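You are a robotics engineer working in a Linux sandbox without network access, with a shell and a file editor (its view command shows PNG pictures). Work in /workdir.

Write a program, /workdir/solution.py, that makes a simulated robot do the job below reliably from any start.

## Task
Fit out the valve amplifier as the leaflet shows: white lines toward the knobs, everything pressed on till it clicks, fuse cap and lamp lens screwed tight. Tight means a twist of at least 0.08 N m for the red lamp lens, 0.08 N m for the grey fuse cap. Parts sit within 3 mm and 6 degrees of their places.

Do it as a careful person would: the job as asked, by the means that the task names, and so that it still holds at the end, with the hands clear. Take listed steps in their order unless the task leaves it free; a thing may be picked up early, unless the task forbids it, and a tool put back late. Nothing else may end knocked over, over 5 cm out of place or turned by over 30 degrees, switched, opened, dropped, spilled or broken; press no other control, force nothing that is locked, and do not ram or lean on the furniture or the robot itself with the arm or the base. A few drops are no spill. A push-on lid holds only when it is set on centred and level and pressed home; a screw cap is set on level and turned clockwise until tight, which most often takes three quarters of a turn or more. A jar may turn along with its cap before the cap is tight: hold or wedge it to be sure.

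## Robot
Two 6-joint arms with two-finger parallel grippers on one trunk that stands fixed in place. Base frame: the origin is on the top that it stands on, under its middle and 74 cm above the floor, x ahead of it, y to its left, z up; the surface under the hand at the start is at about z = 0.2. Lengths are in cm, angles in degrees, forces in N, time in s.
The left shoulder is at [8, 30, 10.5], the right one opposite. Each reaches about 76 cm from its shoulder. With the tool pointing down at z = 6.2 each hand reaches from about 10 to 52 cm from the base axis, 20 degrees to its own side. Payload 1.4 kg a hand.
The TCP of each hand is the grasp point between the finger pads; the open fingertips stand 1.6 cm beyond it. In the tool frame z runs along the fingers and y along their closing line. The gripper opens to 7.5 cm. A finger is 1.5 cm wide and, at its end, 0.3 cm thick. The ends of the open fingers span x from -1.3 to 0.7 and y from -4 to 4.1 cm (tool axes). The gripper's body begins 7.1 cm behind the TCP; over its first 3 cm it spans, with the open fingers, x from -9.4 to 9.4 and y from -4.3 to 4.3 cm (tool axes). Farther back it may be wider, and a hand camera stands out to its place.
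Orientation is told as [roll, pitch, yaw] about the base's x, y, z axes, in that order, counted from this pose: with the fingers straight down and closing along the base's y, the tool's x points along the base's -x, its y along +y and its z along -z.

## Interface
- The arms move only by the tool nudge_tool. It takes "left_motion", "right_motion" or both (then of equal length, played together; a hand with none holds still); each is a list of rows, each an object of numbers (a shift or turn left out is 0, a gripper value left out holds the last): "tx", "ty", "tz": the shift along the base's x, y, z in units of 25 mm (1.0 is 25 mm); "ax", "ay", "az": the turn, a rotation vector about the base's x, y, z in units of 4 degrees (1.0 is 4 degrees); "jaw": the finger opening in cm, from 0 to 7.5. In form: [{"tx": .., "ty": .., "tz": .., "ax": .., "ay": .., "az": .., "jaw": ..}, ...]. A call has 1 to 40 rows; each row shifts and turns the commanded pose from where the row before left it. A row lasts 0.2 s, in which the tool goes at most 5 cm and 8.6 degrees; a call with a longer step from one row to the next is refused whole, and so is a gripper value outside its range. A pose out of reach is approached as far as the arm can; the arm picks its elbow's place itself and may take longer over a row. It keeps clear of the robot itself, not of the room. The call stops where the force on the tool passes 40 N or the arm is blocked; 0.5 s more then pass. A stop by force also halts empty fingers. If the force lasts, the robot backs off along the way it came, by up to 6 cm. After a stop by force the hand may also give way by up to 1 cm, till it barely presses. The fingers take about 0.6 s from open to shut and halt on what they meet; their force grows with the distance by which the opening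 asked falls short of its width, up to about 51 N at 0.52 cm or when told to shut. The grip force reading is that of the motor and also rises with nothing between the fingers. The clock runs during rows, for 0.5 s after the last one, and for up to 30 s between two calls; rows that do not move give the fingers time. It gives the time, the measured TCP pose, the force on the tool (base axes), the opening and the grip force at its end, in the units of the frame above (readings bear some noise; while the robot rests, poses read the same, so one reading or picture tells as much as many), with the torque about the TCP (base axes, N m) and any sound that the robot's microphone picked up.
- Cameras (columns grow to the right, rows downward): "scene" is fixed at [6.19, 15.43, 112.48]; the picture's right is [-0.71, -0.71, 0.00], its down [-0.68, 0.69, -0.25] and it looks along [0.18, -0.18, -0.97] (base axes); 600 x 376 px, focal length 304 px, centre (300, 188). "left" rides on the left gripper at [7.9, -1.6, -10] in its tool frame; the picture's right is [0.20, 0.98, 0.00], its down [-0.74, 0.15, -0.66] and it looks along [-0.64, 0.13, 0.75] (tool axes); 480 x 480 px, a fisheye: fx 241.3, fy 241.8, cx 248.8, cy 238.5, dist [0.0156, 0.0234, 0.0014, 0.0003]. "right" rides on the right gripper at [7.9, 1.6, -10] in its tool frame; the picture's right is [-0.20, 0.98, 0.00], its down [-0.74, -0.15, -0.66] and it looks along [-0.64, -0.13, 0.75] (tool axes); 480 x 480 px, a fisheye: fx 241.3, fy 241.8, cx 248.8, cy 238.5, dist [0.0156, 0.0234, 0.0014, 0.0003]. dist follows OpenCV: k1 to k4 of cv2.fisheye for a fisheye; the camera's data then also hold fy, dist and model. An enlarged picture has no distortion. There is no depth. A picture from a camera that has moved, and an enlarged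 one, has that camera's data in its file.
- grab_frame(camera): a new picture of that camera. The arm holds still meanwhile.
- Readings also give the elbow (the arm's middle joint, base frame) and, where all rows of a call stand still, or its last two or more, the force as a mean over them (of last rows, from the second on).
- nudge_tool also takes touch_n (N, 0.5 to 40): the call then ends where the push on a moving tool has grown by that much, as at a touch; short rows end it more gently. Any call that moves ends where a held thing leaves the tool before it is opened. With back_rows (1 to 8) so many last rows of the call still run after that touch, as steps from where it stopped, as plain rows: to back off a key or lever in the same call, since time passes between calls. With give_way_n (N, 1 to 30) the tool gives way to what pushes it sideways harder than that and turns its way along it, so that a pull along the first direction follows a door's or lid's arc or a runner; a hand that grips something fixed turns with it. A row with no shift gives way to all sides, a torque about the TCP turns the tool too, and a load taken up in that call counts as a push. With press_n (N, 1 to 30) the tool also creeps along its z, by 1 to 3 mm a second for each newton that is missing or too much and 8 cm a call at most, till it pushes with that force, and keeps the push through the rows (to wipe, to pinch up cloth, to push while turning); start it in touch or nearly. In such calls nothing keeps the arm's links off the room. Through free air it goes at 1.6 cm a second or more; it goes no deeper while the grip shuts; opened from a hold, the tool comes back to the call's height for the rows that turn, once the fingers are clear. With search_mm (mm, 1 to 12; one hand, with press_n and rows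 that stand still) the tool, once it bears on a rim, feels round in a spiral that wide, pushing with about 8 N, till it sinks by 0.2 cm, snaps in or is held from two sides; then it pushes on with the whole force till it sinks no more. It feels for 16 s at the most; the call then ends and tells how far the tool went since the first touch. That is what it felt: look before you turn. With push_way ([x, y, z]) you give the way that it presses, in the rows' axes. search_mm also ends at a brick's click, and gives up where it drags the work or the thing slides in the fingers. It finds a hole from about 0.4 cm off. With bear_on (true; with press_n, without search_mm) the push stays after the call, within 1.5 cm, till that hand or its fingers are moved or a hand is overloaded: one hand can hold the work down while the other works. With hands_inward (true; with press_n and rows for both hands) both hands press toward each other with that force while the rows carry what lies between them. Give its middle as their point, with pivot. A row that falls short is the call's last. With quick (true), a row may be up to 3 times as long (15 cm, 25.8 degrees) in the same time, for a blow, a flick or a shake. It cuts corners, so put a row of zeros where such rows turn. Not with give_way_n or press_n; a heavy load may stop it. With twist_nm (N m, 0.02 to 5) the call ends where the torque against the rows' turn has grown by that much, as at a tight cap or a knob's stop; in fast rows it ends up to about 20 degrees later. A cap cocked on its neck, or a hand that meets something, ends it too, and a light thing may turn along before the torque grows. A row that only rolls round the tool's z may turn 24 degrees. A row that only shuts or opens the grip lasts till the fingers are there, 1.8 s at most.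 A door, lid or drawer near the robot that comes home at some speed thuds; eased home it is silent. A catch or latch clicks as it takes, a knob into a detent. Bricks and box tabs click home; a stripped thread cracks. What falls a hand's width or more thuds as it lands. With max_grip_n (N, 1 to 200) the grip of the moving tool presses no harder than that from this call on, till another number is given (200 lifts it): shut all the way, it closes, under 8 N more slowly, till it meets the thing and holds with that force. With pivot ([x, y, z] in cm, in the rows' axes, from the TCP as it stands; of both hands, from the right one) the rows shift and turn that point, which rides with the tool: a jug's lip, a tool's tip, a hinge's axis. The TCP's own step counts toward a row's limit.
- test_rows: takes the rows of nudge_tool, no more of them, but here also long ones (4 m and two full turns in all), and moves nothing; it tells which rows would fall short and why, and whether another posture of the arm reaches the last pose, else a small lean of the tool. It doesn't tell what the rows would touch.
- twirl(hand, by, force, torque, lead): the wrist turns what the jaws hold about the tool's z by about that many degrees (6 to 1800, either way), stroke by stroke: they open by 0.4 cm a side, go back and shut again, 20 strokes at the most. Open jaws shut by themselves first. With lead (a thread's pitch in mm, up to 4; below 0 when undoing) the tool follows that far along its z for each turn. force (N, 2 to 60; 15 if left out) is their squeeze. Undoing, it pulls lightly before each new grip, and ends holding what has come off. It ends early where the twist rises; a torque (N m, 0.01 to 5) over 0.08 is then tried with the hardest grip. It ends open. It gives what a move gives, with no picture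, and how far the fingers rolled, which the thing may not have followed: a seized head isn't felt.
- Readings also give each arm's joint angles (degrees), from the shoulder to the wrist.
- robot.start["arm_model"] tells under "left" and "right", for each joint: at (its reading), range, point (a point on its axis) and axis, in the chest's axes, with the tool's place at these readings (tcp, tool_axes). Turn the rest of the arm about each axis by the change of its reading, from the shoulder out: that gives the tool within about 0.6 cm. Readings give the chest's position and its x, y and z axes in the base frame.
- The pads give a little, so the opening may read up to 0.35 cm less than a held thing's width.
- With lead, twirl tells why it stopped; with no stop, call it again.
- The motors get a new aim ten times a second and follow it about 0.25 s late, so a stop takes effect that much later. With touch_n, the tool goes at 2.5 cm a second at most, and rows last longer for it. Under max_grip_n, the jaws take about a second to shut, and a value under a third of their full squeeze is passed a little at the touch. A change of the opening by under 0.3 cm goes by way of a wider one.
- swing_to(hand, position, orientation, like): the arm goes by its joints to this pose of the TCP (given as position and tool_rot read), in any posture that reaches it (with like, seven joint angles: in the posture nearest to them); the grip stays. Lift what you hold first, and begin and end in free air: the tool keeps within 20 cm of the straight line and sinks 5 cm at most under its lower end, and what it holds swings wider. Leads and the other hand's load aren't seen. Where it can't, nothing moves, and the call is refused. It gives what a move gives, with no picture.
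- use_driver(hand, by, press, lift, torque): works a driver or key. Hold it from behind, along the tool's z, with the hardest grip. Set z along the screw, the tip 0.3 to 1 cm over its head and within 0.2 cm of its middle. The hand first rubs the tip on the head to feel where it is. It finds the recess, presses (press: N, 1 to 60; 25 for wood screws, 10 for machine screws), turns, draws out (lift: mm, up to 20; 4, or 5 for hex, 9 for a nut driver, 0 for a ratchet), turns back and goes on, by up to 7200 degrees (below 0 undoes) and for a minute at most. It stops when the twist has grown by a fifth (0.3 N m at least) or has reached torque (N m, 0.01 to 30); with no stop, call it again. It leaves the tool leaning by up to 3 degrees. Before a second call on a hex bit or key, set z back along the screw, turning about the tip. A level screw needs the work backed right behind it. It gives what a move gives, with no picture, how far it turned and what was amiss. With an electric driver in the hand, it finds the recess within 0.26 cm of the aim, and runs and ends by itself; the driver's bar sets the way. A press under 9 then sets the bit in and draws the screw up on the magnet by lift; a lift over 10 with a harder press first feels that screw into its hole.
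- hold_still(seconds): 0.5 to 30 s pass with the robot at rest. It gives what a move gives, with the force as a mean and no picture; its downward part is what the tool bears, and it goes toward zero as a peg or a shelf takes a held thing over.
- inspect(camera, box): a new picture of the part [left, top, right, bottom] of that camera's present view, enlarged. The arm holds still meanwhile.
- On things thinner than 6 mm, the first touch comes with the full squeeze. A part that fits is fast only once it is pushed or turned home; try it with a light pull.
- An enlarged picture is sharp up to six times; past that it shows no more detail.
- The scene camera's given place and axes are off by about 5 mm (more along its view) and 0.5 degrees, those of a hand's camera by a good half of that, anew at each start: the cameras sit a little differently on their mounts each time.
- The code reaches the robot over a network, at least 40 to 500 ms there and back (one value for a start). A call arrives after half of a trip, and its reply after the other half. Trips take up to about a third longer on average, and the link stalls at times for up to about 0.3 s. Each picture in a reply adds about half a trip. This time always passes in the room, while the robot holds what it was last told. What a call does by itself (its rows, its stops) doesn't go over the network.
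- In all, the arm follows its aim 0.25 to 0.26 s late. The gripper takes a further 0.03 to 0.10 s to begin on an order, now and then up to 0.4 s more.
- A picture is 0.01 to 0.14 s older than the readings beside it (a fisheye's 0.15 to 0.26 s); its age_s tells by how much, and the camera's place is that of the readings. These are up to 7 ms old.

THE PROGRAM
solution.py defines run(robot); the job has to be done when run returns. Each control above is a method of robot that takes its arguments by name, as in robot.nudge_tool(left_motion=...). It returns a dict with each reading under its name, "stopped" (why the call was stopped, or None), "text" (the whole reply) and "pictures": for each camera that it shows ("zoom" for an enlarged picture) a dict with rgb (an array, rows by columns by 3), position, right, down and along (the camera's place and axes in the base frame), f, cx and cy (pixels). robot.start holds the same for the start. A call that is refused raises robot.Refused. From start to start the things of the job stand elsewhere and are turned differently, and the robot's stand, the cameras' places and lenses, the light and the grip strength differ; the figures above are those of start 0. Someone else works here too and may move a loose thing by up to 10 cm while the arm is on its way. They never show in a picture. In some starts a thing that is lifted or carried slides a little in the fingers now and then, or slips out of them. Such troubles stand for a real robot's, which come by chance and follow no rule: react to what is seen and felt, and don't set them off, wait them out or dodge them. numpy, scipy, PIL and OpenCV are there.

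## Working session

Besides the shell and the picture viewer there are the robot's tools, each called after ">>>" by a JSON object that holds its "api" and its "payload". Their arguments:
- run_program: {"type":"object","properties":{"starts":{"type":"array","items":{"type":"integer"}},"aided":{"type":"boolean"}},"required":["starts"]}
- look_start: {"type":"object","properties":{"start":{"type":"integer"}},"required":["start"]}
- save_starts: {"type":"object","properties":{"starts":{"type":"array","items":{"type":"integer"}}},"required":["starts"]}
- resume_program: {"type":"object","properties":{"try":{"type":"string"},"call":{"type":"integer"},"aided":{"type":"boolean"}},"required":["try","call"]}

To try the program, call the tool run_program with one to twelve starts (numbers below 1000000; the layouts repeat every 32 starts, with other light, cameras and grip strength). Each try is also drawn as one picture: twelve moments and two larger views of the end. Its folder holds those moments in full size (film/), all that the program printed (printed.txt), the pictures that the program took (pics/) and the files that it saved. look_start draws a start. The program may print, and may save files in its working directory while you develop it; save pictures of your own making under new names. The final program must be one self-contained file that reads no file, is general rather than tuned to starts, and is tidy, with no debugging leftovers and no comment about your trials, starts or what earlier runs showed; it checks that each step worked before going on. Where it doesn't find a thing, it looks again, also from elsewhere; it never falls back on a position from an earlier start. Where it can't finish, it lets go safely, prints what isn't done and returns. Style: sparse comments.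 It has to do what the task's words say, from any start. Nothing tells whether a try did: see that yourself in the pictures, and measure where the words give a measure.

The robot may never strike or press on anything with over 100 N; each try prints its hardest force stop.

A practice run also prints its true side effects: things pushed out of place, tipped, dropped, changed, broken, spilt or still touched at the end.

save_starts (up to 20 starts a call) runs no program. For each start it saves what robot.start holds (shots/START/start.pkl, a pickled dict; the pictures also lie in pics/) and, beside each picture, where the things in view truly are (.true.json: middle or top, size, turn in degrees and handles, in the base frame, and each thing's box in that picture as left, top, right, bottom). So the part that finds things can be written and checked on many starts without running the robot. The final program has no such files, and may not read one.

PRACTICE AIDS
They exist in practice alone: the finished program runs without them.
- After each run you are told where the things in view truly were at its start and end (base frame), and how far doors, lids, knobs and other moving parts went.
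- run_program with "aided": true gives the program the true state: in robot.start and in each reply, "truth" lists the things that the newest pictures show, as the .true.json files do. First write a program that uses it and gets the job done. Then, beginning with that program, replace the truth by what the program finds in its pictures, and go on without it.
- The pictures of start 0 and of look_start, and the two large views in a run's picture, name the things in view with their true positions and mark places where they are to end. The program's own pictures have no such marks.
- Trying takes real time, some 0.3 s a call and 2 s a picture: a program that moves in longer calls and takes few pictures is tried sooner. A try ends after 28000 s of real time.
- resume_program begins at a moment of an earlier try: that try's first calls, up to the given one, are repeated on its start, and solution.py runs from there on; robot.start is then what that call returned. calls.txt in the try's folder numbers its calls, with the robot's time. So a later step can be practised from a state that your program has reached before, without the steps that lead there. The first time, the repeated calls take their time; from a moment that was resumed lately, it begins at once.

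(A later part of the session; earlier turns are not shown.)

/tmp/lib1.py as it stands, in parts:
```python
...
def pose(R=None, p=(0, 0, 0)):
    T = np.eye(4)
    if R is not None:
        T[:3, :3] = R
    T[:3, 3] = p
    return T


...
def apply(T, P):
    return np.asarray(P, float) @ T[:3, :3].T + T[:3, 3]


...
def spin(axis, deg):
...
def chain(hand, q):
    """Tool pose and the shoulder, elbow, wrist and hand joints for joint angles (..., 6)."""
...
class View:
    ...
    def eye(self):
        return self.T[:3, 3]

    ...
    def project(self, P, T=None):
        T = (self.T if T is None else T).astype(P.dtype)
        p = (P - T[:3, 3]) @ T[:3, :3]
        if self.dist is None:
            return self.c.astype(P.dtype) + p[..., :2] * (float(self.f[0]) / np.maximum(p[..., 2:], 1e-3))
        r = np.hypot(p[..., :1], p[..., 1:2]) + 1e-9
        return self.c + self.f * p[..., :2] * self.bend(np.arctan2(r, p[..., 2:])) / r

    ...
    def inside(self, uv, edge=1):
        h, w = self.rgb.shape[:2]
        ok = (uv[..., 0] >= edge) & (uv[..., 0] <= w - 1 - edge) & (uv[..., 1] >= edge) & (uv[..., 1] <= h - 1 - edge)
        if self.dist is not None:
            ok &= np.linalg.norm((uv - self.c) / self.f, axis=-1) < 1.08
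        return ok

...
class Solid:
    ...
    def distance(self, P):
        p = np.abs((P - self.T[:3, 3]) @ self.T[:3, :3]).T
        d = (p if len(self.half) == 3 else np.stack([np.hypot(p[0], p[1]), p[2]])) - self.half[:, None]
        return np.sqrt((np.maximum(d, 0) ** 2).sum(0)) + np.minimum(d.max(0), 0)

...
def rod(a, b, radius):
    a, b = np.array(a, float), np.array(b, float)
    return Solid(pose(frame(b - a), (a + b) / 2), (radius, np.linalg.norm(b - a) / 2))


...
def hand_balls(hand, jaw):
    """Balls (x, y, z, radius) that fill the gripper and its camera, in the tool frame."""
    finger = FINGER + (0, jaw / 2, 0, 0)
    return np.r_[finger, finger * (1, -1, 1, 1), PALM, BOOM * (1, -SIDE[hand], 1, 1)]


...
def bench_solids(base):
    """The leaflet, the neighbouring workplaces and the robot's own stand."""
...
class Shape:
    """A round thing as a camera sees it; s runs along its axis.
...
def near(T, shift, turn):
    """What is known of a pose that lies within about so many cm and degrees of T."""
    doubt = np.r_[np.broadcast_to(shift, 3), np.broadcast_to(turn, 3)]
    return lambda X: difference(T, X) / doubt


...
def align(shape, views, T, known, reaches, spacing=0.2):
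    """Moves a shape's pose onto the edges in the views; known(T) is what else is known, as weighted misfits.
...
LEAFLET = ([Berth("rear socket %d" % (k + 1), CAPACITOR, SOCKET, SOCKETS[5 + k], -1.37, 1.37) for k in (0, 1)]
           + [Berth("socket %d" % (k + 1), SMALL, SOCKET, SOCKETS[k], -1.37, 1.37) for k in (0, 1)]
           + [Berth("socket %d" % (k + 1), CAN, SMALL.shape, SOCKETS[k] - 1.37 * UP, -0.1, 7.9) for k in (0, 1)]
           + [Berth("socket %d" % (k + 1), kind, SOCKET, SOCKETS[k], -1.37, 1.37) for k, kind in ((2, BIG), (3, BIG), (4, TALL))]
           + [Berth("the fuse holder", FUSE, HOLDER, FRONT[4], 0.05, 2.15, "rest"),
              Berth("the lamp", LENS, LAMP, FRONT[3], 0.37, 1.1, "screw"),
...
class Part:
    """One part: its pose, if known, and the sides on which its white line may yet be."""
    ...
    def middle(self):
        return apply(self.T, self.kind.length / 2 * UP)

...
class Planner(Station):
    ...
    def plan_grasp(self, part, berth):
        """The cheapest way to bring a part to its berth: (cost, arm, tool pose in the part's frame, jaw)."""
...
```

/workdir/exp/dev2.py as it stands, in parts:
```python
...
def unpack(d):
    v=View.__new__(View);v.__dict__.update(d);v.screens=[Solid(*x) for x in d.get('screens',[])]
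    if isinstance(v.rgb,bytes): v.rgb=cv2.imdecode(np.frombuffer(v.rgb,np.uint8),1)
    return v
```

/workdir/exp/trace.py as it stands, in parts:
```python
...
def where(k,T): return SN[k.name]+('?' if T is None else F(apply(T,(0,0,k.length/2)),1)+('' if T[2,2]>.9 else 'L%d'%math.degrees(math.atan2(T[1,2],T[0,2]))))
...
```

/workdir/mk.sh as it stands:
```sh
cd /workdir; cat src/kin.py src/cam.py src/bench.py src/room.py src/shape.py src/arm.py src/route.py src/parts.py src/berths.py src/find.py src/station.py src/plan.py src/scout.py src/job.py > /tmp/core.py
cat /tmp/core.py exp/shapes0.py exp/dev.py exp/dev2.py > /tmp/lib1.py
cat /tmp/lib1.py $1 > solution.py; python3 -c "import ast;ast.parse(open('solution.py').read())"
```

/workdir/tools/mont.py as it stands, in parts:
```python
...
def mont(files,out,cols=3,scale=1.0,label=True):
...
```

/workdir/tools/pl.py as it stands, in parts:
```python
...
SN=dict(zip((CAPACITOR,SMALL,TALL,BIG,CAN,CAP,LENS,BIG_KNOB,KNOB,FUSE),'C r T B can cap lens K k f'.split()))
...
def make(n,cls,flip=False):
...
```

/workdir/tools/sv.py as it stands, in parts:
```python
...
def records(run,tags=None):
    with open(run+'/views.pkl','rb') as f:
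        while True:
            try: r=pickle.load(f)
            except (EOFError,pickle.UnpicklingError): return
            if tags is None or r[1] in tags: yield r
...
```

```bash
cd /workdir && cat exp/trace.py; cat tools/sub.py; cat tools/lg.sh tools/ev.sh; ls tools exp
```

```text
YC={0: -7.5, 1: -12.5, 2: -2.5, 3: -12.5, 4: -12.5, 5: 2.5, 6: -22.5, 7: -2.5, 8: -2.5, 9: -22.5, 10: 2.5, 11: -7.5, 12: -2.5, 13: -22.5, 14: -12.5, 15: -22.5, 16: -2.5, 17: -7.5, 18: -2.5, 19: -22.5, 20: -2.5, 21: -7.5, 22: -32.5, 23:0, 24: 2.5, 25: -2.5, 26: -12.5, 27: -22.5, 28: -7.5, 29: -2.5, 30: -12.5, 31: -12.5}
SN=dict(zip([k.name for k in (CAPACITOR,SMALL,TALL,BIG,CAN,CAP,LENS,BIG_KNOB,KNOB,FUSE)],'C r T B can cap lens K k f'.split()))
def F(v,d=2): return '['+' '.join(('%.*f'%(d,x)).replace('0.','.',int(abs(x)<.995)) for x in np.ravel(v))+']'
def D6(d): return F(d[:3])+F(d[3:],1)
def terr(k,T):
    c=apply(T,(0,0,k.length/2));L=[t for t in DEV.get('last') or [] if t['name'] in NAMES and NAMES[t['name']].name==k.name]
    if not L: return ''
    o=np.array([35,YC[DEV['start']%32],0]);t=min(L,key=lambda t:np.linalg.norm(t['centre']-o-c))
    s=' ERR'+F(c-(t['centre']-o),1)+' tilt%d/%d'%(round(math.degrees(math.acos(min(1,T[2,2])))),t.get('tilt') or 0)
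    if k.line and T[2,2]>.9: s+=' yaw%.0f'%wrap(math.degrees(math.atan2(T[1,0],T[0,0]))-t['yaw']+90)
    return s
def where(k,T): return SN[k.name]+('?' if T is None else F(apply(T,(0,0,k.length/2)),1)+('' if T[2,2]>.9 else 'L%d'%math.degrees(math.atan2(T[1,2],T[0,2]))))
def gtxt(G): return 'turn%.0f tilt%.0f h%.1f'%(wrap(math.degrees(math.atan2(-G[0,1],G[1,1]))-180),math.degrees(math.atan2(-G[2,0],-G[2,2])),apply(G,PAD)[2])
def keep(tag,views,*a):
    if DEV.get('keep',True):
        with open('views.pkl','ab') as f: pickle.dump((DEV['n'],tag,[pack(v) for v in views],a,DEV.get('last')),f)
def hook(owner,name,before=None,after=None):
    f=owner[name] if isinstance(owner,dict) else getattr(owner,name)
    def g(*a,**kw):
        c=before(*a,**kw) if before else None
        r=f(*a,**kw)
        if after: after(r,c,*a,**kw)
        return r
    owner.__setitem__(name,g) if isinstance(owner,dict) else setattr(owner,name,g)
KINDS=(CAPACITOR,SMALL,TALL,BIG,CAN,CAP,LENS,BIG_KNOB,KNOB,FUSE)
def _align(r,c,shape,views,T,known,reaches,spacing=.2):
    who=sys._getframe(2).f_code.co_name
    if who=='examine': return
    k=next((k for k in KINDS if k.shape is shape),None)
    if who in('aimed_views','register'): log('    reg',F(r[0][:3,3]-T[:3,3]),'%.2f'%r[1],'way',F(unit(views[0].eye-T[:3,3]),1));keep('reg',views,T,r);return
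    log('   ',who,len(views),D6(difference(T,r[0])),'%.2f'%r[1],'sh',*[F(s) for s in r[2]],terr(k,r[0]));keep(who,views,k.name,T,r)
def _like(r,c,k,T,views,shifts):
    who=sys._getframe(2).f_code.co_name
    if who!='examine': log('    like %.2f'%r)
def _exam(r,c,k,T,views):
    if len(views)==1: log('    close',where(k,r[1]),'%.2f'%r[0],terr(k,r[1]));keep('close',views,k.name,T,r)
    DEV.setdefault('scores',{})[r[1].tobytes()]=r[0]
def _ident0(self,views,cells,fallen):
    keep('identify',views,cells,fallen,self.arms[0].stand,list(DEV['truth'].values()),[(p.kind.name,p.T) for p in self.parts]);return [p for p in self.parts if p.T is None]
def _ident(r,c,self,*a):
    last=DEV.get('last');DEV['last']=list(DEV['truth'].values());o=[]
    for p in c:
        e='' if p.T is None else terr(p.kind,p.T)
        o.append(where(p.kind,p.T)+('' if p.T is None else '%.2f'%DEV['scores'].get(p.T.tobytes(),0))+(e if e and max(abs(float(x)) for x in e[5:e.index(']')].split())>.6 else ''))
    DEV['last']=last;log('  FOUND',*o)
def _insert(r,c,self,berth):
    for t in DEV.get('last') or []:
        if t['name'] in NAMES and NAMES[t['name']].name==berth.kind.name:
            d=np.array(t['centre'])-[35,YC[DEV['start']%32],0]-apply(berth.T,(0,0,berth.kind.length/2))
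            if np.linalg.norm(d)<2.5: log('  SEATED',SN[berth.kind.name],F(d,1),'yaw',wrap(t['yaw']+90) if berth.kind.line else '','tilt',t.get('tilt'),'fitted',c.fitted)
def trace():
    G=globals()
    hook(G,'align',after=_align);hook(G,'likeness',after=_like);hook(G,'examine',after=_exam)
    hook(Scout,'identify',_ident0,_ident)
    hook(Station,'survey',lambda s,*a:DEV['truth'].clear(),lambda r,c,s,cells,v:log('  survey',len(cells),len(r)))
    hook(Station,'calibrate',None,lambda r,c,s,arm:log('cal',arm.hand,len(arm.sights)))
    hook(Scout,'study',lambda s,p:log(' study',where(p.kind,p.T)))
    hook(Part,'find_line',None,lambda r,c,p,v,T:p.kind.line and log('    line',r[1],'%.1f'%wrap(rotvec((inv(T)@r[0])[:3,:3])[2]),'unseen',p.unseen.sum(),terr(p.kind,r[0]).split(' ')[-1]))
    hook(Job,'plan',None,lambda r,c,s,p,b:DEV.__setitem__('plan','%.1f%s'%(r[0][0],' RELAY' if r[1] else '')))
    hook(Job,'pick',lambda s,p,arm,G,jaw:log(' pick',where(p.kind,p.T),arm.hand,gtxt(G),'jaw+%.1f'%(jaw-2*p.kind.radius),'cost',DEV['plan']))
    hook(Job,'grip',None,lambda r,c,s,arm,*a:log('  grip',arm.gap,bool(r)))
    hook(Job,'put_down',lambda s,r:s.hold.part,lambda r,c,*a:log(' put down',where(c.kind,c.T)))
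    hook(Job,'plan_seat',None,lambda r,c,s,b:log('  seat %.0f'%difference(b.T,r[0])[5],r[1],gtxt(inv(s.hold.held))))
    hook(Job,'press',lambda s,*a:DEV.__setitem__('press',[]),lambda r,c,*a:log('  press',r,*DEV['press']))
    def _push(r,c,arm,T,point,force=None):
        fr=sys._getframe(2).f_locals
        if 'height' in fr: DEV['press'].append('%s:%.2f'%('dip' if force is None else '%d'%-force[2],fr['height']()))
    hook(Arm,'push',None,_push);hook(Arm,'dip',None,_push)
    hook(Arm,'home_in',lambda *a:DEV['n'],lambda r,c,arm,T,pt,*a:r>1.9 and log('    home %d %.1f'%(DEV['n']-c,r),D6(difference(T@pose(p=pt),arm.tool@pose(p=pt))),F(arm.q,0)))
    hook(Arm,'sweep',None,lambda r,c,arm,q,f,**kw:kw and log('    stroke',r,5*int(np.abs(q-arm.q).sum(1).argmin()),'of',5*len(q)-5,kw['twist_nm'],arm.gap,'Mz',arm.reply[arm.hand+'_moment'][2]))
    hook(Job,'insert',lambda s,b:s.hold.part,_insert)
    hook(Job,'recover',lambda s,e:log(' SNAG',e,'@',*['%s:%d'%(f.name,f.lineno) for f in traceback.extract_tb(e.__traceback__) if f.name!='g']))
class Spy2(Spy):
    def __getattr__(self,k):
        f=Spy.__getattr__(self,k)
        def g(**kw):
            r=f(**kw)
            for t in (r.get('truth') or []) if r['pictures'] else []: DEV['truth'][(t['name'],)+tuple(np.round(np.array(t['centre'])))]=t
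            return r
        return g
def snapshot(job,k):
    A=[{a:b for a,b in arm.__dict__.items() if a not in('robot','reply')} for arm in job.arms]
    P=[(p.T,p.fitted,p.berth and LEAFLET.index(p.berth),p.unseen) for p in job.parts]
    pickle.dump((k,DEV['n'],A,P,pack(job.scene)),open('state%02d.pkl'%k,'wb'))
def restore(job,path):
    k,DEV['n'],A,P,sc=pickle.load(open(path,'rb'));job.scene=unpack(sc);job.unknown=[]
    for arm,d in zip(job.arms,A): arm.__dict__.update(d)
    for p,(T,f,b,u) in zip(job.parts,P): p.T,p.fitted,p.berth,p.unseen=T,f,None if b is None else LEAFLET[b],u
    job.fixed=chassis_solids()+bench_solids(job.arms[0].stand);return k
def run(robot):
    DEV['start']=int(os.getcwd().split('start')[-1].split('_')[0]);trace();spy=Spy2(robot)
    if RESUME: spy.start=dict(robot.start,pictures=pickle.load(open('/workdir/shots/0/start.pkl','rb'))['pictures'])
    job=Job(spy);first=0
    for a in job.arms: a.lens=unpack(pack(a.lens))
    try:
        if RESUME: first=restore(job,RESUME)
        else: job.prepare()
        for k,berth in enumerate(LEAFLET):
            if k<first or k not in STEPS: continue
            log('STEP',k,SN[berth.kind.name],'cpu%.0f real%.0f'%(time.process_time(),time.time()-DEV['t0']))
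            lens=[a.lens for a in job.arms]
            for a in job.arms: del a.lens
            if not job.hold: snapshot(job,k)
            for a,l in zip(job.arms,lens): a.lens=l
            try: job.fit(berth)
            except Snag as e:
                log('FAILED',k,e)
                if job.hold: job.set_aside()
            if os.path.exists('/tmp/stop'): break
    except Exception: log('CRASH',repr(sys.exc_info()[1]),*['%s:%d'%(f.name,f.lineno) for f in traceback.extract_tb(sys.exc_info()[2]) if f.name!='g'])
    job.finish();log('END',[SN[b.kind.name] for b in LEAFLET if not any(p.fitted and p.berth is b for p in job.parts)],'cpu%.0f real%.0f'%(time.process_time(),time.time()-DEV['t0']))
RESUME=None;STEPS=range(15)
def sub(p,*pairs):
    p='/workdir/'+(p if '/' in p else 'src/'+p+'.py');s=open(p).read()
    for a,b in zip(pairs[::2],pairs[1::2]):
        assert s.count(a)==1,(p,a,s.count(a));s=s.replace(a,b)
    open(p,'w').write(s)
sed -n "/${2:-.}/,/${3:-XXXX}/p" runs/$1/log.txt | sed -E 's/^\[([0-9]+) [0-9]+s p[0-9]+\]/\1/; s/ +/ /g; s/np.float64//g; s/([[ ])-?\.00?\b/\10/g; s/the commanded pose.*//' | cut -c1-${4:-260}
for r in "$@"; do echo "== $r"; grep -E "FOUND|SNAG|SEATED|FAILED|CRASH|END|TEXT|press False|put down|REFUSED" runs/$r/log.txt | grep -v "heard: snap'\]\|torque grew" | sed -E 's/^\[([0-9]+) [0-9]+s p[0-9]+\]/\1/; s/ +/ /g; s/-?\.00?\b/.0/g; s/(; )?the commanded pose.*//; s/TEXT nudge_tool//; s/out of reach, approached as far as the arm can//; s/\(the readings are from after the stop\)//' | grep -vE "SEATED \w+ \[\.0 \.0 (\.0|-\.3)\] yaw -?[012]?(\.0)? ?tilt 0 fitted True" | awk '/FOUND/{s=$1" FOUND";for(i=3;i<=NF;i++){if($i~/\?/)s=s" "$i; if($i~/^ERR/)s=s" "$(i-3)" "$(i-2)" "$(i-1)" "$i" "$(i+1)" "$(i+2)};print s;next}{print}' | cut -c1-${W:-150}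 | head -${N:-40}; done
exp:
base.py
dev.py
dev2.py
e1.py
e2.py
e3.py
e4.py
e5.py
e6.py
e7.py
e8.py
r10.py
r11.py
r12.py
r13.py
r6.py
r7.py
r8.py
r9.py
shapes0.py
trace.py

tools:
bundle.py
bundle0.py
bundle2.py
bundle3.py
cl.py
col.py
det.py
det2.py
ev.sh
fitarm.py
fitarm2.py
fitarm3.py
fitarm4.py
fitclose.py
fix.py
fix2.py
lay.py
lg.sh
maps.py
mont.py
pl.py
pl2.py
pnp0.py
self.py
sub.py
sv.py
yc.py
```

```bash
cd /workdir && cat tools/pl.py tools/pl2.py tools/self.py; cat tools/sv.py
```

```text
import sys;sys.path[:0]=['tools']
from sv import *
import lay
SN=dict(zip((CAPACITOR,SMALL,TALL,BIG,CAN,CAP,LENS,BIG_KNOB,KNOB,FUSE),'C r T B can cap lens K k f'.split()))
class R: pass
def make(n,cls,flip=False):
    r=R();r.start=pickle.load(open('shots/%d/start.pkl'%n,'rb'));st=cls(r);stand=pose(p=(-35,-YC[n],0));st.fixed=chassis_solids()+bench_solids(stand);st.unknown=[]
    for a in st.arms: a.stand=stand;a.set_error(np.zeros(18));a.q=a.links=a.aim=a.parked
    st.parts=[]
    for t in lay.load(n):
        if t['name'] in NAMES and 'cartr' not in t['name']:
            if flip and (t.get('tilt') or 0)>75: t['yaw']+=180
            k,T,_=tpose(t,YC[n]);p=Part(k);p.T=T;st.parts.append(p)
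    p=Part(FUSE);p.T=pose(p=(-9.6,23,.2));st.parts.append(p);return st
if __name__=='__main__':
  for n in [int(a) for a in sys.argv[1:]] or YC:
    st=make(n,Planner);o=[];t=time.process_time()
    for b in LEAFLET:
        L=[(st.plan_grasp(p,b),p) for p in st.parts if p.kind is b.kind and not p.fitted]
        if not L: p=Part(b.kind);st.parts.append(p)
        else:
            (c,arm,G,jaw),p=min(L,key=lambda x:x[0][0])
            if c>9 or (c>4.5 and p.upright): o.append('%s%s(%.0f,%.0f)%.1f'%(SN[b.kind],'' if p.upright else 'L%d'%math.degrees(math.atan2(p.T[1,2],p.T[0,2])),*p.middle[:2],c))
        p.T=b.T;p.fitted=True
        if b.hold=='screw':
            try: a,T=st.plan_strokes(p,b);o.append('[%s%d t%d]'%(a.hand[0],5*len(T)-5,round(math.degrees(math.acos(-T[0,2,2])))))
            except Snag: o.append('[NO]')
    print(n,YC[n],'%.0fs'%(time.process_time()-t),*o,flush=True)
import sys;sys.path[:0]=['tools']
from pl import *
for n in [int(a) for a in sys.argv[1:]] or YC:
    st=make(n,Planner);o=[];t=time.process_time()
    for b in LEAFLET:
        L=[(st.plan_grasp(p,b),p) for p in st.parts if p.kind is b.kind and not p.fitted]
        if not L: p=Part(b.kind);st.parts.append(p)
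        else:
            (c,arm,G,jaw),p=min(L,key=lambda x:x[0][0])
            if c>12:
                (r,arm,G,jaw),p2=min([(st.plan_relay(p,st.rests(p,b,p.upright)),p) for _,p in L],key=lambda x:x[0][0])
                if r<c: p=p2
                o.append('%s%s(%.0f,%.0f)%.0f/%.0f'%(SN[b.kind],'' if p.upright else 'L%d'%math.degrees(math.atan2(p.T[1,2],p.T[0,2])),*p.middle[:2],c,r))
        p.T=b.T;p.fitted=True
    print(n,'%.0fs'%(time.process_time()-t),*o,flush=True)
import sys;sys.path[:0]=['tools']
from sv import *
import re,collections
D=[x for f in sorted(glob.glob('runs/023*/data.pkl')) for x in pickle.load(open(f,'rb'))]
C=collections.Counter();B=[];OK=[]
for h,Q,t,gap,oq in D:
    m=re.search(r'\(row (\d+): ([^;]*); short by ([\d.]+)',t);C[m and m.group(2)]+=1
    if m: i=int(m.group(1));B.append((h,Q[i-1],Q[i],gap,m.group(2),float(m.group(3))))
    OK+=[(h,q,gap) for q in Q[:(i-1 if m else 41)]]
if __name__=='__main__':
  print(C);body=bench_solids(np.eye(4))[-8:];names='plateL baseL shL plateR baseR shR foot mast upper fore'.split();R=collections.defaultdict(list)
  for h,a,b,gap,why,short in B:
    T,J=chain(h,a);hb=hand_balls(h,gap);P=apply(T,hb[:,:3]);S=body+[rod(J[0],J[1],4),rod(J[1],J[2],3)]
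    d=np.array([s.distance(P)-hb[:,3] for s in S]);d[-1,54:57]=9;i,j=np.unravel_index(d.argmin(),d.shape)
    if 'body' in why: R[names[i][:4].rstrip('LR'),'finger' if j<42 else 'palm' if j<len(hb)-4 else 'cam'].append(d.min())
    else: print(h,why[:30],a.round(),names[i],j,d.min().round(1))
  for k,v in R.items(): print(k,np.sort(v).round(1))
import sys,glob;sys.path[:0]=['/tmp','tools']
from lib1 import *
from mont import mont
from yc import YC
def tpose(t,yc):
    k=NAMES[t['name']];tilt=t.get('tilt') or 0
    R=spin(2,t['yaw']-90) if tilt<30 else spin(2,t['yaw']-90)@spin(1,tilt)
    return k,pose(R,np.array(t['centre'])-[35,yc,0]-R[:,2]*k.length/2),tilt
def load(run,f='data'):
    d=pickle.load(open(run+'/'+f+'.pkl','rb'));n=int(run.split('start')[1]);yc=YC[n%32]
    return [unpack(v) for v in d['views']],[tpose(t,yc) for t in d['truth'] if t['name'] in NAMES],d
def load_old(run):
    d=pickle.load(open(run+'/data2.pkl','rb'));yc=d['yc'];V=[]
    for s in d['survey']:
        v=unpack(s[1]);v.screens=chassis_solids()+bench_solids(pose(p=(-35,-yc,0)));v.doubt=.3 if s[0]=='scene' else .12
        for h in SIDE:
            J=chain(h,s[2][h])[1]-[35,yc,0];v.screens+=[rod(a,b,5) for a,b in zip(J[:2],J[1:])]
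        V.append(v)
    return V,[tpose(t,yc) for t in d['truth'] if t['name'] in NAMES],d
def all_sets():
    for r in sorted(glob.glob('runs/015_*/data2.pkl')): yield (r[5:-10],)+load_old(r[:-10])
    for r in ['runs/019_start%d'%n for n in (32,33,34,35)]: yield (r[5:],)+load(r)
    for r in sorted(glob.glob('runs/*/survey.pkl')): yield (r[5:-11],)+load(r[:-11],'survey')
KINDS=(CAPACITOR,SMALL,TALL,BIG,CAN,CAP,LENS,BIG_KNOB,KNOB,FUSE);KN={k.name:k for k in KINDS};SN=dict(zip(KINDS,'C r T B can cap lens K k f'.split()))
def records(run,tags=None):
    with open(run+'/views.pkl','rb') as f:
        while True:
            try: r=pickle.load(f)
            except (EOFError,pickle.UnpicklingError): return
            if tags is None or r[1] in tags: yield r
def ycof(run): return YC[int(run.split('start')[1].split('_')[0])%32]
def mid(k,T): return apply(T,(0,0,k.length/2))
def tdist(k,T,truth,yc):
    L=[mid(k,T)-(np.array(t['centre'])-[35,yc,0]) for t in truth or [] if NAMES.get(t['name']) is k]
    return min(L,key=np.linalg.norm) if L else np.ones(3)*99
```

View /workdir/start0/pics/000_scene.png

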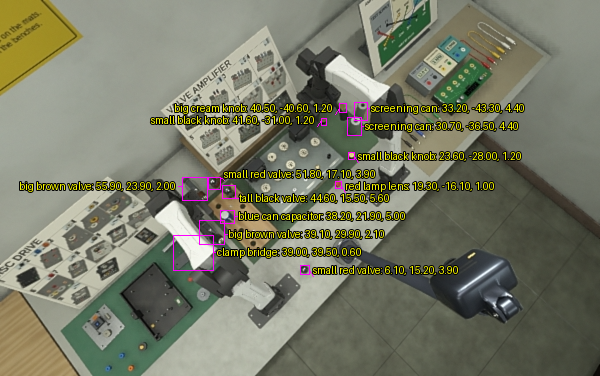

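```bash
cd /workdir && ls runs/022_start7 runs/022_start24 | head -60 && ls runs/022_start7/pics | wc -l && cat exp/dev.py | head -80; cat tools/mont.py; cat tools/lay.py
```

```text
runs/022_start24:
calls.txt
film
film.png
log.txt
pics
printed.txt
solution.py
state00.pkl
state01.pkl
state02.pkl
state03.pkl
state04.pkl
state05.pkl
state06.pkl
state07.pkl
state08.pkl
state09.pkl
state10.pkl
state11.pkl
views.pkl

runs/022_start7:
calls.txt
film
film.png
log.txt
pics
printed.txt
solution.py
state00.pkl
state01.pkl
state02.pkl
state03.pkl
state04.pkl
state05.pkl
state06.pkl
state07.pkl
state08.pkl
state09.pkl
state10.pkl
state11.pkl
state12.pkl
state13.pkl
state14.pkl
views.pkl
1228


import time, pickle, builtins, os, sys, traceback
np.set_printoptions(precision=2,suppress=True,linewidth=220)
def log(*a):
    with open('log.txt','a') as f: builtins.print('[%d %.0fs p%d]'%(DEV['n'],DEV['clock'],DEV['pics']),*a,file=f)
DEV={'n':0,'clock':0,'pics':0,'truth':{},'t0':time.time()}
class Spy:
    def __init__(self,robot):
        self.r=robot;self.start=robot.start;self.Refused=robot.Refused
        DEV['last']=robot.start.get('truth')
    def __getattr__(self,k):
        def f(**kw):
            DEV['n']+=1
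            try: r=getattr(self.r,k)(**kw)
            except self.Refused as e: log('REFUSED',k,e);raise
            DEV['clock']=r.get('clock',DEV['clock']);DEV['pics']+=len(r['pictures'])
            if r['pictures']: DEV['last']=r.get('truth')
            else:
                x=[l for l in r['text'].split('\n') if not l.startswith(('clock','left_','right_','chest')) and 'joints allow' not in l and 'stops so far' not in l]
                if x or r['stopped']: log('  TEXT',k,r['stopped'],x)
            return r
        return f
import sys
from PIL import Image, ImageDraw
def mont(files,out,cols=3,scale=1.0,label=True):
    ims=[Image.open(f).convert('RGB') if isinstance(f,str) else Image.fromarray(f) for f in files]
    if scale!=1: ims=[i.resize((int(i.width*scale),int(i.height*scale)),Image.LANCZOS) for i in ims]
    w=max(i.width for i in ims);h=max(i.height for i in ims)
    rows=(len(ims)+cols-1)//cols
    W=Image.new('RGB',(w*min(cols,len(ims)),h*rows))
    for k,i in enumerate(ims):
        if label and isinstance(files[k],str): ImageDraw.Draw(i).text((2,2),'/'.join(files[k].split('/')[-3:]).replace('pics/',''),fill=(255,255,0))
        W.paste(i,((k%cols)*w,(k//cols)*h))
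    W.save(out)
if __name__=='__main__':
    mont(sys.argv[4:],sys.argv[1],int(sys.argv[2]),float(sys.argv[3]))
import json,glob,sys
import numpy as np
def load(s):
    d={}
    for f in glob.glob(f'shots/{s}/pics/*.true.json'):
        j=json.load(open(f))
        L=j if isinstance(j,list) else j.get('things',j)
        for t in L:
            d[(t['name'],tuple(t['centre']))]=t
    return list(d.values())
if __name__=='__main__':
    print(open('shots/0/pics/000_left.true.json').read()[:900])
    short={'blue can capacitor':'C','small red valve':'r','big brown valve':'B','tall black valve':'T','screening can':'can','big cream knob':'K','small black knob':'k','red lamp lens':'lens','grey fuse cap':'cap'}
    for s in range(32):
        if s==23: continue
        L=load(s)
        fu=[t for t in L if 'cartridge' in t['name']]
        yc=fu[0]['centre'][1]-23 if fu else None
        print(s,yc,' '.join(f"{short[t['name']]}({t['centre'][0]:.0f},{t['centre'][1]:.0f}{',L%.0f'%t.get('yaw',0) if t.get('tilt',0)>30 else ''})" for t in sorted(L,key=lambda t:t['name']) if t['name'] in short))
```

```bash
cd /workdir && cat > /tmp/rk.py <<'E'
import sys;sys.path[:0]=['tools']
from sv import *
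ims=[]
for run in ('runs/022_start7','runs/022_start24'):
    for n,tag,V,a,tr in records(run,('study','pick')):
        T=a[1]
        if 20<T[1,3]<33 and abs(T[0,3])<12:
            v=unpack(V[-1]);im=v.rgb.copy()
            for x in (-9.6,-3.2,3.2,9.6):
                for y in (23,29.4):
                    P=np.array([x,y,2.0])+1.1*spin(2,np.arange(0,360,20))[:,:,0]
                    for u in v.project(P): cv2.circle(im,tuple(int(c) for c in u),1,(0,255,0),-1)
            ims.append(cv2.resize(im,(400,int(400*im.shape[0]/im.shape[1]))))
print(len(ims));mont(ims[::max(1,len(ims)//12)][:12],'/tmp/m.png',4)
E
sh mk.sh exp/trace.py; rm -f /tmp/m.png; python3 /tmp/rk.py; cat exp/dev2.py; df -h /workdir | tail -1
```

```text
8

NAMES={'blue can capacitor':CAPACITOR,'small red valve':SMALL,'big brown valve':BIG,'tall black valve':TALL,'screening can':CAN,'big cream knob':BIG_KNOB,'small black knob':KNOB,'red lamp lens':LENS,'grey fuse cap':CAP,'white cartridge fuse':FUSE}
def pack(v):
    d=dict(v.__dict__);d['screens']=[(x.T,x.half) for x in v.screens];d['rgb']=cv2.imencode('.png',v.rgb)[1].tobytes();return d
def unpack(d):
    v=View.__new__(View);v.__dict__.update(d);v.screens=[Solid(*x) for x in d.get('screens',[])]
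    if isinstance(v.rgb,bytes): v.rgb=cv2.imdecode(np.frombuffer(v.rgb,np.uint8),1)
    return v
/dev/vda        252G  4.0G   78G   5% /
```

View /tmp/m.png

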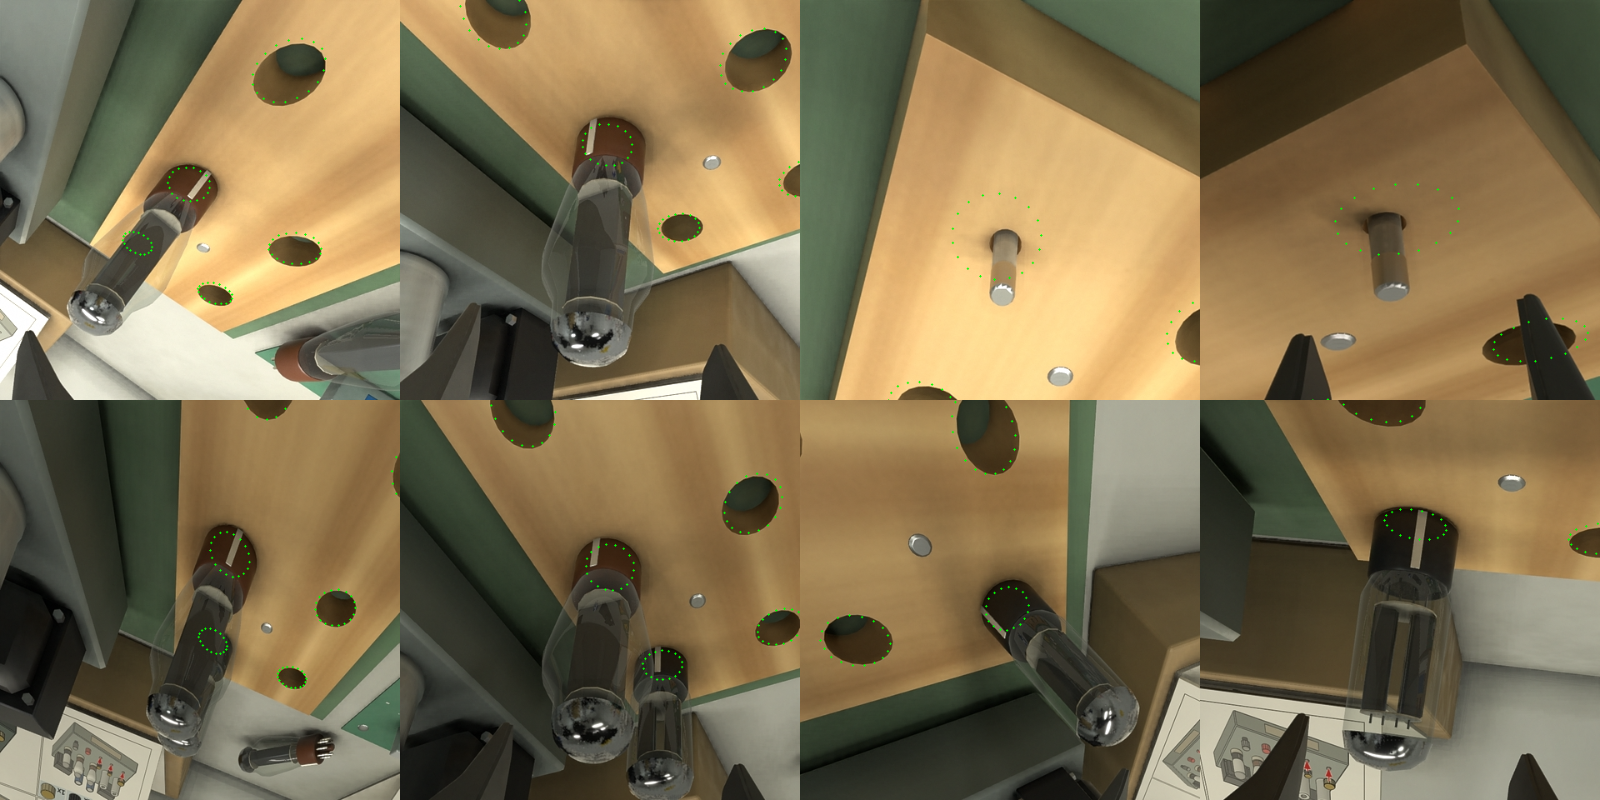

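```bash
cd /workdir && cat > /tmp/d0.py <<'E'
import sys;sys.path[:0]=['tools']
from pl import *
import lib1
lib1.turn_cost=lambda off:np.where(np.abs(off)<1,0,np.inf)
for n in [int(a) for a in sys.argv[1:]] or YC:
    st=make(n,Planner);o=[];t=time.process_time()
    for b in LEAFLET:
        L=[(st.plan_grasp(p,b),p) for p in st.parts if p.kind is b.kind and not p.fitted]
        if not L: p=Part(b.kind);st.parts.append(p);o.append(SN[b.kind]+'-')
        else:
            (c,arm,G,jaw),p=min(L,key=lambda x:x[0][0])
            if b.kind.line or c>5: o.append('%s%s(%.0f,%.0f)%.0f'%(SN[b.kind],'' if p.upright else 'L%d'%math.degrees(math.atan2(p.T[1,2],p.T[0,2])),*p.middle[:2],c))
        p.T=b.T;p.fitted=True
    print(n,YC[n],*o,flush=True)
E
(OMP_NUM_THREADS=1 python3 /tmp/d0.py $(seq 0 15) > /tmp/a.txt &  OMP_NUM_THREADS=1 python3 /tmp/d0.py $(seq 16 22) $(seq 24 31) > /tmp/b.txt; wait); cat /tmp/a.txt /tmp/b.txt
```

```text
0 -7.5 C(3,29)1 C(17,40)inf r(-29,23)2 r(17,25)inf BL4(4,37)inf BL2(21,31)inf T(10,23)2
1 -12.5 CL-93(11,35)inf CL36(23,27)inf r(-19,4)2 rL-75(3,34)inf B(3,23)1 BL91(17,31)inf TL-8(-12,37)inf
2 -2.5 C(-30,19)2 CL-92(-13,40)inf r(-24,-2)2 r(26,30)inf BL-3(-1,36)inf BL-163(15,35)inf T(10,23)3 k(14,-12)inf
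3 -12.5 C(3,29)1 C(4,37)3 r(-20,28)1 r(-2,37)1 can(-22,-26)inf BL-7(24,33)inf BL-94(-22,19)inf TL7(18,25)inf
4 -12.5 C(-23,23)1 C(-22,34)inf r(-17,28)0 r(-18,12)0 B(3,23)1 BL-177(-2,35)inf TL-160(20,34)inf k(14,-16)inf
5 2.5 C(-17,-5)1 CL86(-2,40)inf r(-25,12)2 r(-19,7)1 BL148(16,35)inf BL68(9,44)inf TL-138(-8,38)inf
6 -22.5 C(-18,9)1 C(-29,11)2 r(-22,23)0 r(-4,35)3 B(10,29)1 BL-135(19,32)inf TL-1(9,35)inf k(-22,-1)inf
7 -2.5 C(-3,18)2 C(-17,36)inf r(-3,35)1 r(17,35)3 B(3,23)1 BL179(7,37)inf TL162(-25,16)inf
8 -2.5 C(-3,23)0 C(-22,14)1 r(0,37)1 r(18,25)5 B(10,29)1 BL75(8,37)inf TL-97(-7,41)inf
9 -22.5 C(-23,23)0 C(-3,23)0 r(-9,30)1 r(-24,17)2 can(-18,-10)6 BL12(3,35)inf BL-92(25,34)inf TL109(-20,1)inf
10 2.5 C(-19,1)1 C(-18,31)inf r(-3,30)3 rL172(-10,36)inf BL-148(20,31)inf BL20(2,37)inf TL17(-18,22)inf
11 -7.5 C(-18,0)1 C(-14,27)8 r(20,30)0 r(1,37)1 can(-20,-20)inf BL0(9,35)inf BL-102(-20,36)inf TL38(-26,20)inf k-
12 -2.5 C(-17,13)1 C(-10,34)3 r(-3,39)2 rL91(7,38)inf B(3,23)1 BL143(-26,16)inf TL-13(19,28)inf
13 -22.5 C(-3,23)0 C(-23,31)3 rL75(8,37)inf rL111(3,38)inf BL-161(15,37)inf BL165(20,26)inf T(10,23)2
14 -12.5 C(-17,4)2 CL-98(-6,39)inf r(-20,12)1 rL99(3,41)inf BL11(12,35)inf BL138(-17,21)inf TL59(-18,35)inf
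15 -22.5 C(-24,23)0 CL-99(-4,38)inf rL-54(0,35)inf r(23,27)inf BL-57(-19,20)inf BL-152(7,37)inf T(10,23)2
16 -2.5 C(-3,23)0 CL-174(-18,20)inf r(-20,2)0 r(18,36)1 BL-121(18,29)inf BL-13(2,38)inf TL-129(-7,38)inf
17 -7.5 C(-18,28)3 CL-55(12,38)inf r(-21,2)1 r(-3,38)inf B(10,30)1 BL-42(-22,17)inf T(10,23)2
18 -2.5 C(-23,16)1 CL105(-4,37)inf r(-16,3)1 r(-24,22)5 BL29(20,28)inf BL8(6,37)inf TL-101(18,35)inf lens(14,0)inf
19 -22.5 C(-20,24)3 CL-97(3,38)inf r(-10,29)0 r(8,36)2 BL61(18,28)inf BL-96(-16,16)inf TL98(-19,38)inf
20 -2.5 C(-13,35)7 CL112(-24,15)inf r(-18,15)0 r(-16,9)0 B(3,23)1 BL51(20,29)inf T(-3,18)inf lens-
21 -7.5 C(-17,34)inf C(27,36)inf rL177(-20,19)inf rL-101(-28,17)inf B(10,29)1 BL29(18,27)inf TL-76(-20,11)inf
22 -32.5 C(-3,36)3 CL-179(-19,21)inf r(-10,29)0 r(-26,23)3 B(3,23)1 BL52(16,38)inf TL-46(-17,11)inf
24 2.5 C(-3,38)1 C(-29,11)2 r(-19,11)3 r(28,35)inf can- B(3,23)1 BL138(21,33)inf T(10,23)2
25 -2.5 C(21,28)2 C(-20,30)inf r(-4,37)1 r(-17,5)1 B(3,23)1 BL-83(-24,5)inf TL-21(19,37)inf
26 -12.5 C(10,23)1 C(-20,-5)2 r(-24,8)1 rL-73(-25,25)inf BL-124(19,34)inf BL-128(16,38)inf TL-56(0,37)inf
27 -22.5 C(-20,35)1 C(-16,26)1 r(-18,1)1 rL74(-5,38)inf B(3,23)1 BL-25(-22,17)inf TL-159(18,32)inf
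28 -7.5 C(-21,32)4 CL-179(21,31)inf r(-26,24)1 rL-139(21,40)inf B(3,23)1 BL-3(8,35)inf TL-106(-24,19)inf
29 -2.5 C(18,26)2 C(-6,35)5 r(-16,-0)0 r(-28,6)3 B(3,23)1 BL9(3,35)inf TL-50(23,41)inf
30 -12.5 C(-27,24)2 C(1,39)inf r(-14,20)1 r(-16,36)2 can(-18,-17)inf BL73(24,36)inf BL-35(-24,4)inf T(10,23)2
31 -12.5 C(-16,24)0 C(-17,8)1 r(-28,34)4 rL0(20,31)inf B(3,23)1 BL-10(-0,37)inf TL-160(-31,24)inf
```

```bash
cd /workdir && cat > /tmp/s2.py <<'E'
import sys;sys.path[:0]=['tools']
from self import *
body=bench_solids(np.eye(4))[-8:];names='plateL baseL shL plateR baseR shR foot mast upper fore'.split();R=collections.defaultdict(list);G=collections.defaultdict(list)
def dist(h,a,gap):
    T,J=chain(h,a);hb=hand_balls(h,gap);P=apply(T,hb[:,:3]);S=body+[rod(J[0],J[1],4),rod(J[1],J[2],3)]
    d=np.array([s.distance(P)-hb[:,3] for s in S]);d[-1,44:-4]=9;i,j=np.unravel_index(d.argmin(),d.shape)
    return (names[i][:4].rstrip('LR'),'finger' if j<44 else 'palm' if j<len(hb)-4 else 'cam'),d.min()
print(C)
for h,a,b,gap,why,short in B:
    if 'body' in why: k,d=min(dist(h,a,gap),dist(h,b,gap),key=lambda x:x[1]);R[k].append(d)
for h,q,gap in OK:
    k,d=dist(h,q,gap);G[k].append(d)
for k,v in R.items(): print(k,len(v),'refused max',np.sort(v)[-6:].round(1),'med',np.median(v).round(1),'ok min',np.sort(G[k])[:2].round(1))
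E
python3 /tmp/s2.py; cat tools/cl.py; python3 tools/cl.py runs/022_start7 runs/022_start24 2>&1 | cut -c1-220 | head -40
```

```text
Counter({None: 346, "the arm would meet the robot's body": 139, 'the arm would meet the other arm': 35})
('mast', 'palm') 23 refused max [-2.3 -0.5  0.6  1.5  4.9  6.1] med -4.3 ok min [-7.  -6.9]
('sh', 'finger') 34 refused max [-0.2 -0.2  0.1  0.5  2.   2.3] med -0.6 ok min [-0.9 -0.7]
('uppe', 'cam') 27 refused max [-0.1 -0.  -0.   0.1  1.4  1.7] med -0.9 ok min [-1.2 -1.1]
('mast', 'cam') 3 refused max [-4.  -3.  -2.5] med -3.0 ok min [-5. -5.]
('sh', 'cam') 19 refused max [-0.6 -0.5 -0.5 -0.5 -0.2 -0.2] med -1.1 ok min [-5.6 -5.4]
('sh', 'palm') 12 refused max [-0.6 -0.5 -0.2 -0.   0.2  0.4] med -0.6 ok min [-4.2 -3.7]
('foot', 'finger') 1 refused max [0.7] med 0.7 ok min [5.7]
('plat', 'finger') 3 refused max [-0.5  2.4  3.3] med 2.4 ok min [2.9 3.1]
('mast', 'finger') 12 refused max [-1.4 -0.4 -0.2  0.5  0.8  4.4] med -1.4 ok min [-4.4 -4.2]
('base', 'cam') 4 refused max [-1.3 -1.  -0.9 -0.9] med -0.9 ok min [-0.4 -0.1]
('base', 'finger') 1 refused max [-1.] med -1.0 ok min []
import sys;sys.path[:0]=['tools']
from sv import *
import collections
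D=collections.defaultdict(list);ims=[]
for run in sorted(glob.glob('runs/022*')):
    yc=ycof(run)
    for n,tag,V,a,truth in records(run,('close','study','pick')):
        k=KN[a[0]];V=[unpack(v) for v in V][-1:]
        if not V or V[0].eye[2]>70: continue
        T=a[2][1] if tag=='close' else a[1]
        T,share,sh=align(k.shape,V,T,at_rest(k,T,.4,.1),(1.0,.4,.15),.15*min(1,2*k.radius));lk=likeness(k,T,V,sh);e=np.linalg.norm(tdist(k,T,truth,yc))
        D[k,e<1].append((share,lk))
        if (e<1 and lk<.2) or (e>1 and share>.4 and lk>.08):
            v=V[0].patch(mid(k,T),k.length*.55+1,70/(k.length*.55+1));im=np.clip(v.rgb,0,255).astype(np.uint8);cv2.putText(im,'%s %s %.2f %.2f'%(SN[k],'T' if e<1 else 'F',share,lk),(0,10),0,.4,(255,0,255));ims.append(im)
for k in KINDS:
    print(SN[k],'T',' '.join('%d/%d'%(100*a,100*b) for a,b in sorted(D[k,True],key=lambda x:x[0]*x[1])[:8]),' F',' '.join('%d/%d'%(100*a,100*b) for a,b in sorted(D[k,False],key=lambda x:-x[0]*x[1])[:8]))
mont(ims[:45],'/tmp/a.png',9)
C T 33/1 24/5 68/19 64/21 68/21 52/29 64/25 67/27  F 42/13 41/10 30/9 22/13 22/12 25/10 28/7 40/4
r T 53/10 60/18 57/25 43/44 54/41 59/38 53/42 54/42  F 
T T 60/10 53/14 60/13 57/20 48/26 50/25 50/26 51/26  F 26/13 28/10 25/5 19/7 25/5 48/2 30/4 29/3
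B T 49/15 49/17 54/16 44/20 51/17 50/18 49/19 47/21  F 47/6 39/5 28/6 28/5 40/3 28/4 33/3 35/3
can T 47/7 59/10 71/20 66/25 66/32 73/29  F 
cap T 75/14 63/22 77/22 69/25 76/23 71/26 75/26 79/26  F 36/26 37/20 27/25 26/20 26/20 21/23 25/19 20/23
lens T 73/22 64/38 68/64 68/65  F 
K T 62/36  F 
k T 73/20 79/20 69/53  F 
f T 71/9 78/9 71/11 75/11 76/11 75/12 72/12 74/13  F 41/17 36/17 40/11 37/9 69/3 52/4 58/2 30/3
```

```bash
cd /workdir && cat > /tmp/hr.py <<'E'
import sys;sys.path[:0]=['tools']
from sv import *
for run in ('runs/022_start7','runs/022_start24'):
    for n,tag,V,a,tr in records(run,('study','pick')):
        T=a[1]
        if 20<T[1,3]<33 and abs(T[0,3])<12:
            v=unpack(V[-1]);v.doubt=.001;v.screens=[]
            for x in (-3.2,3.2,9.6):
                for y in (23,29.4):
                    p=np.array([x,y,2.0])
                    if np.linalg.norm(p[:2]-T[:2,3])>2 and v.inside(v.project(p),45):
                        o=[]
                        for r in (1.05,1.1,1.15,1.2):
                            U,s,_=align(Shape([(0,r,1)],[],[(-2,-1,.01)]),[v],pose(p=p),near(pose(p=p),.15,.01),(.6,.3,.1),.1);o.append(s)
                        print(n,x,y,np.round(o,2),(U[:3,3]-p).round(2))
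E
python3 /tmp/hr.py
```

```text
763 -3.2 23 [0.89 0.95 0.44 0.25] [ 0.12 -0.03 -0.01]
763 3.2 29.4 [0.82 0.93 0.35 0.27] [ 0.13 -0.04  0.04]
763 9.6 23 [0.34 0.35 0.32 0.27] [-0.02  0.15  0.01]
763 9.6 29.4 [0.89 0.86 0.42 0.31] [ 0.1  -0.08  0.05]
766 3.2 29.4 [0.9  0.95 0.33 0.23] [0.02 0.03 0.01]
766 9.6 23 [0.85 0.92 0.39 0.31] [ 0.05 -0.01 -0.05]
481 3.2 29.4 [0.83 0.95 0.49 0.27] [ 0.07 -0.09 -0.03]
481 9.6 23 [0.17 0.26 0.26 0.31] [-0.05  0.15 -0.1 ]
481 9.6 29.4 [0.87 0.89 0.45 0.35] [ 0.07 -0.12 -0.  ]
484 3.2 29.4 [0.9  0.94 0.31 0.26] [-0.03 -0.03 -0.04]
484 9.6 23 [0.35 0.35 0.37 0.35] [-0.11 -0.04 -0.12]
577 3.2 23 [0.89 0.96 0.78 0.24] [-0.   -0.04 -0.03]
```

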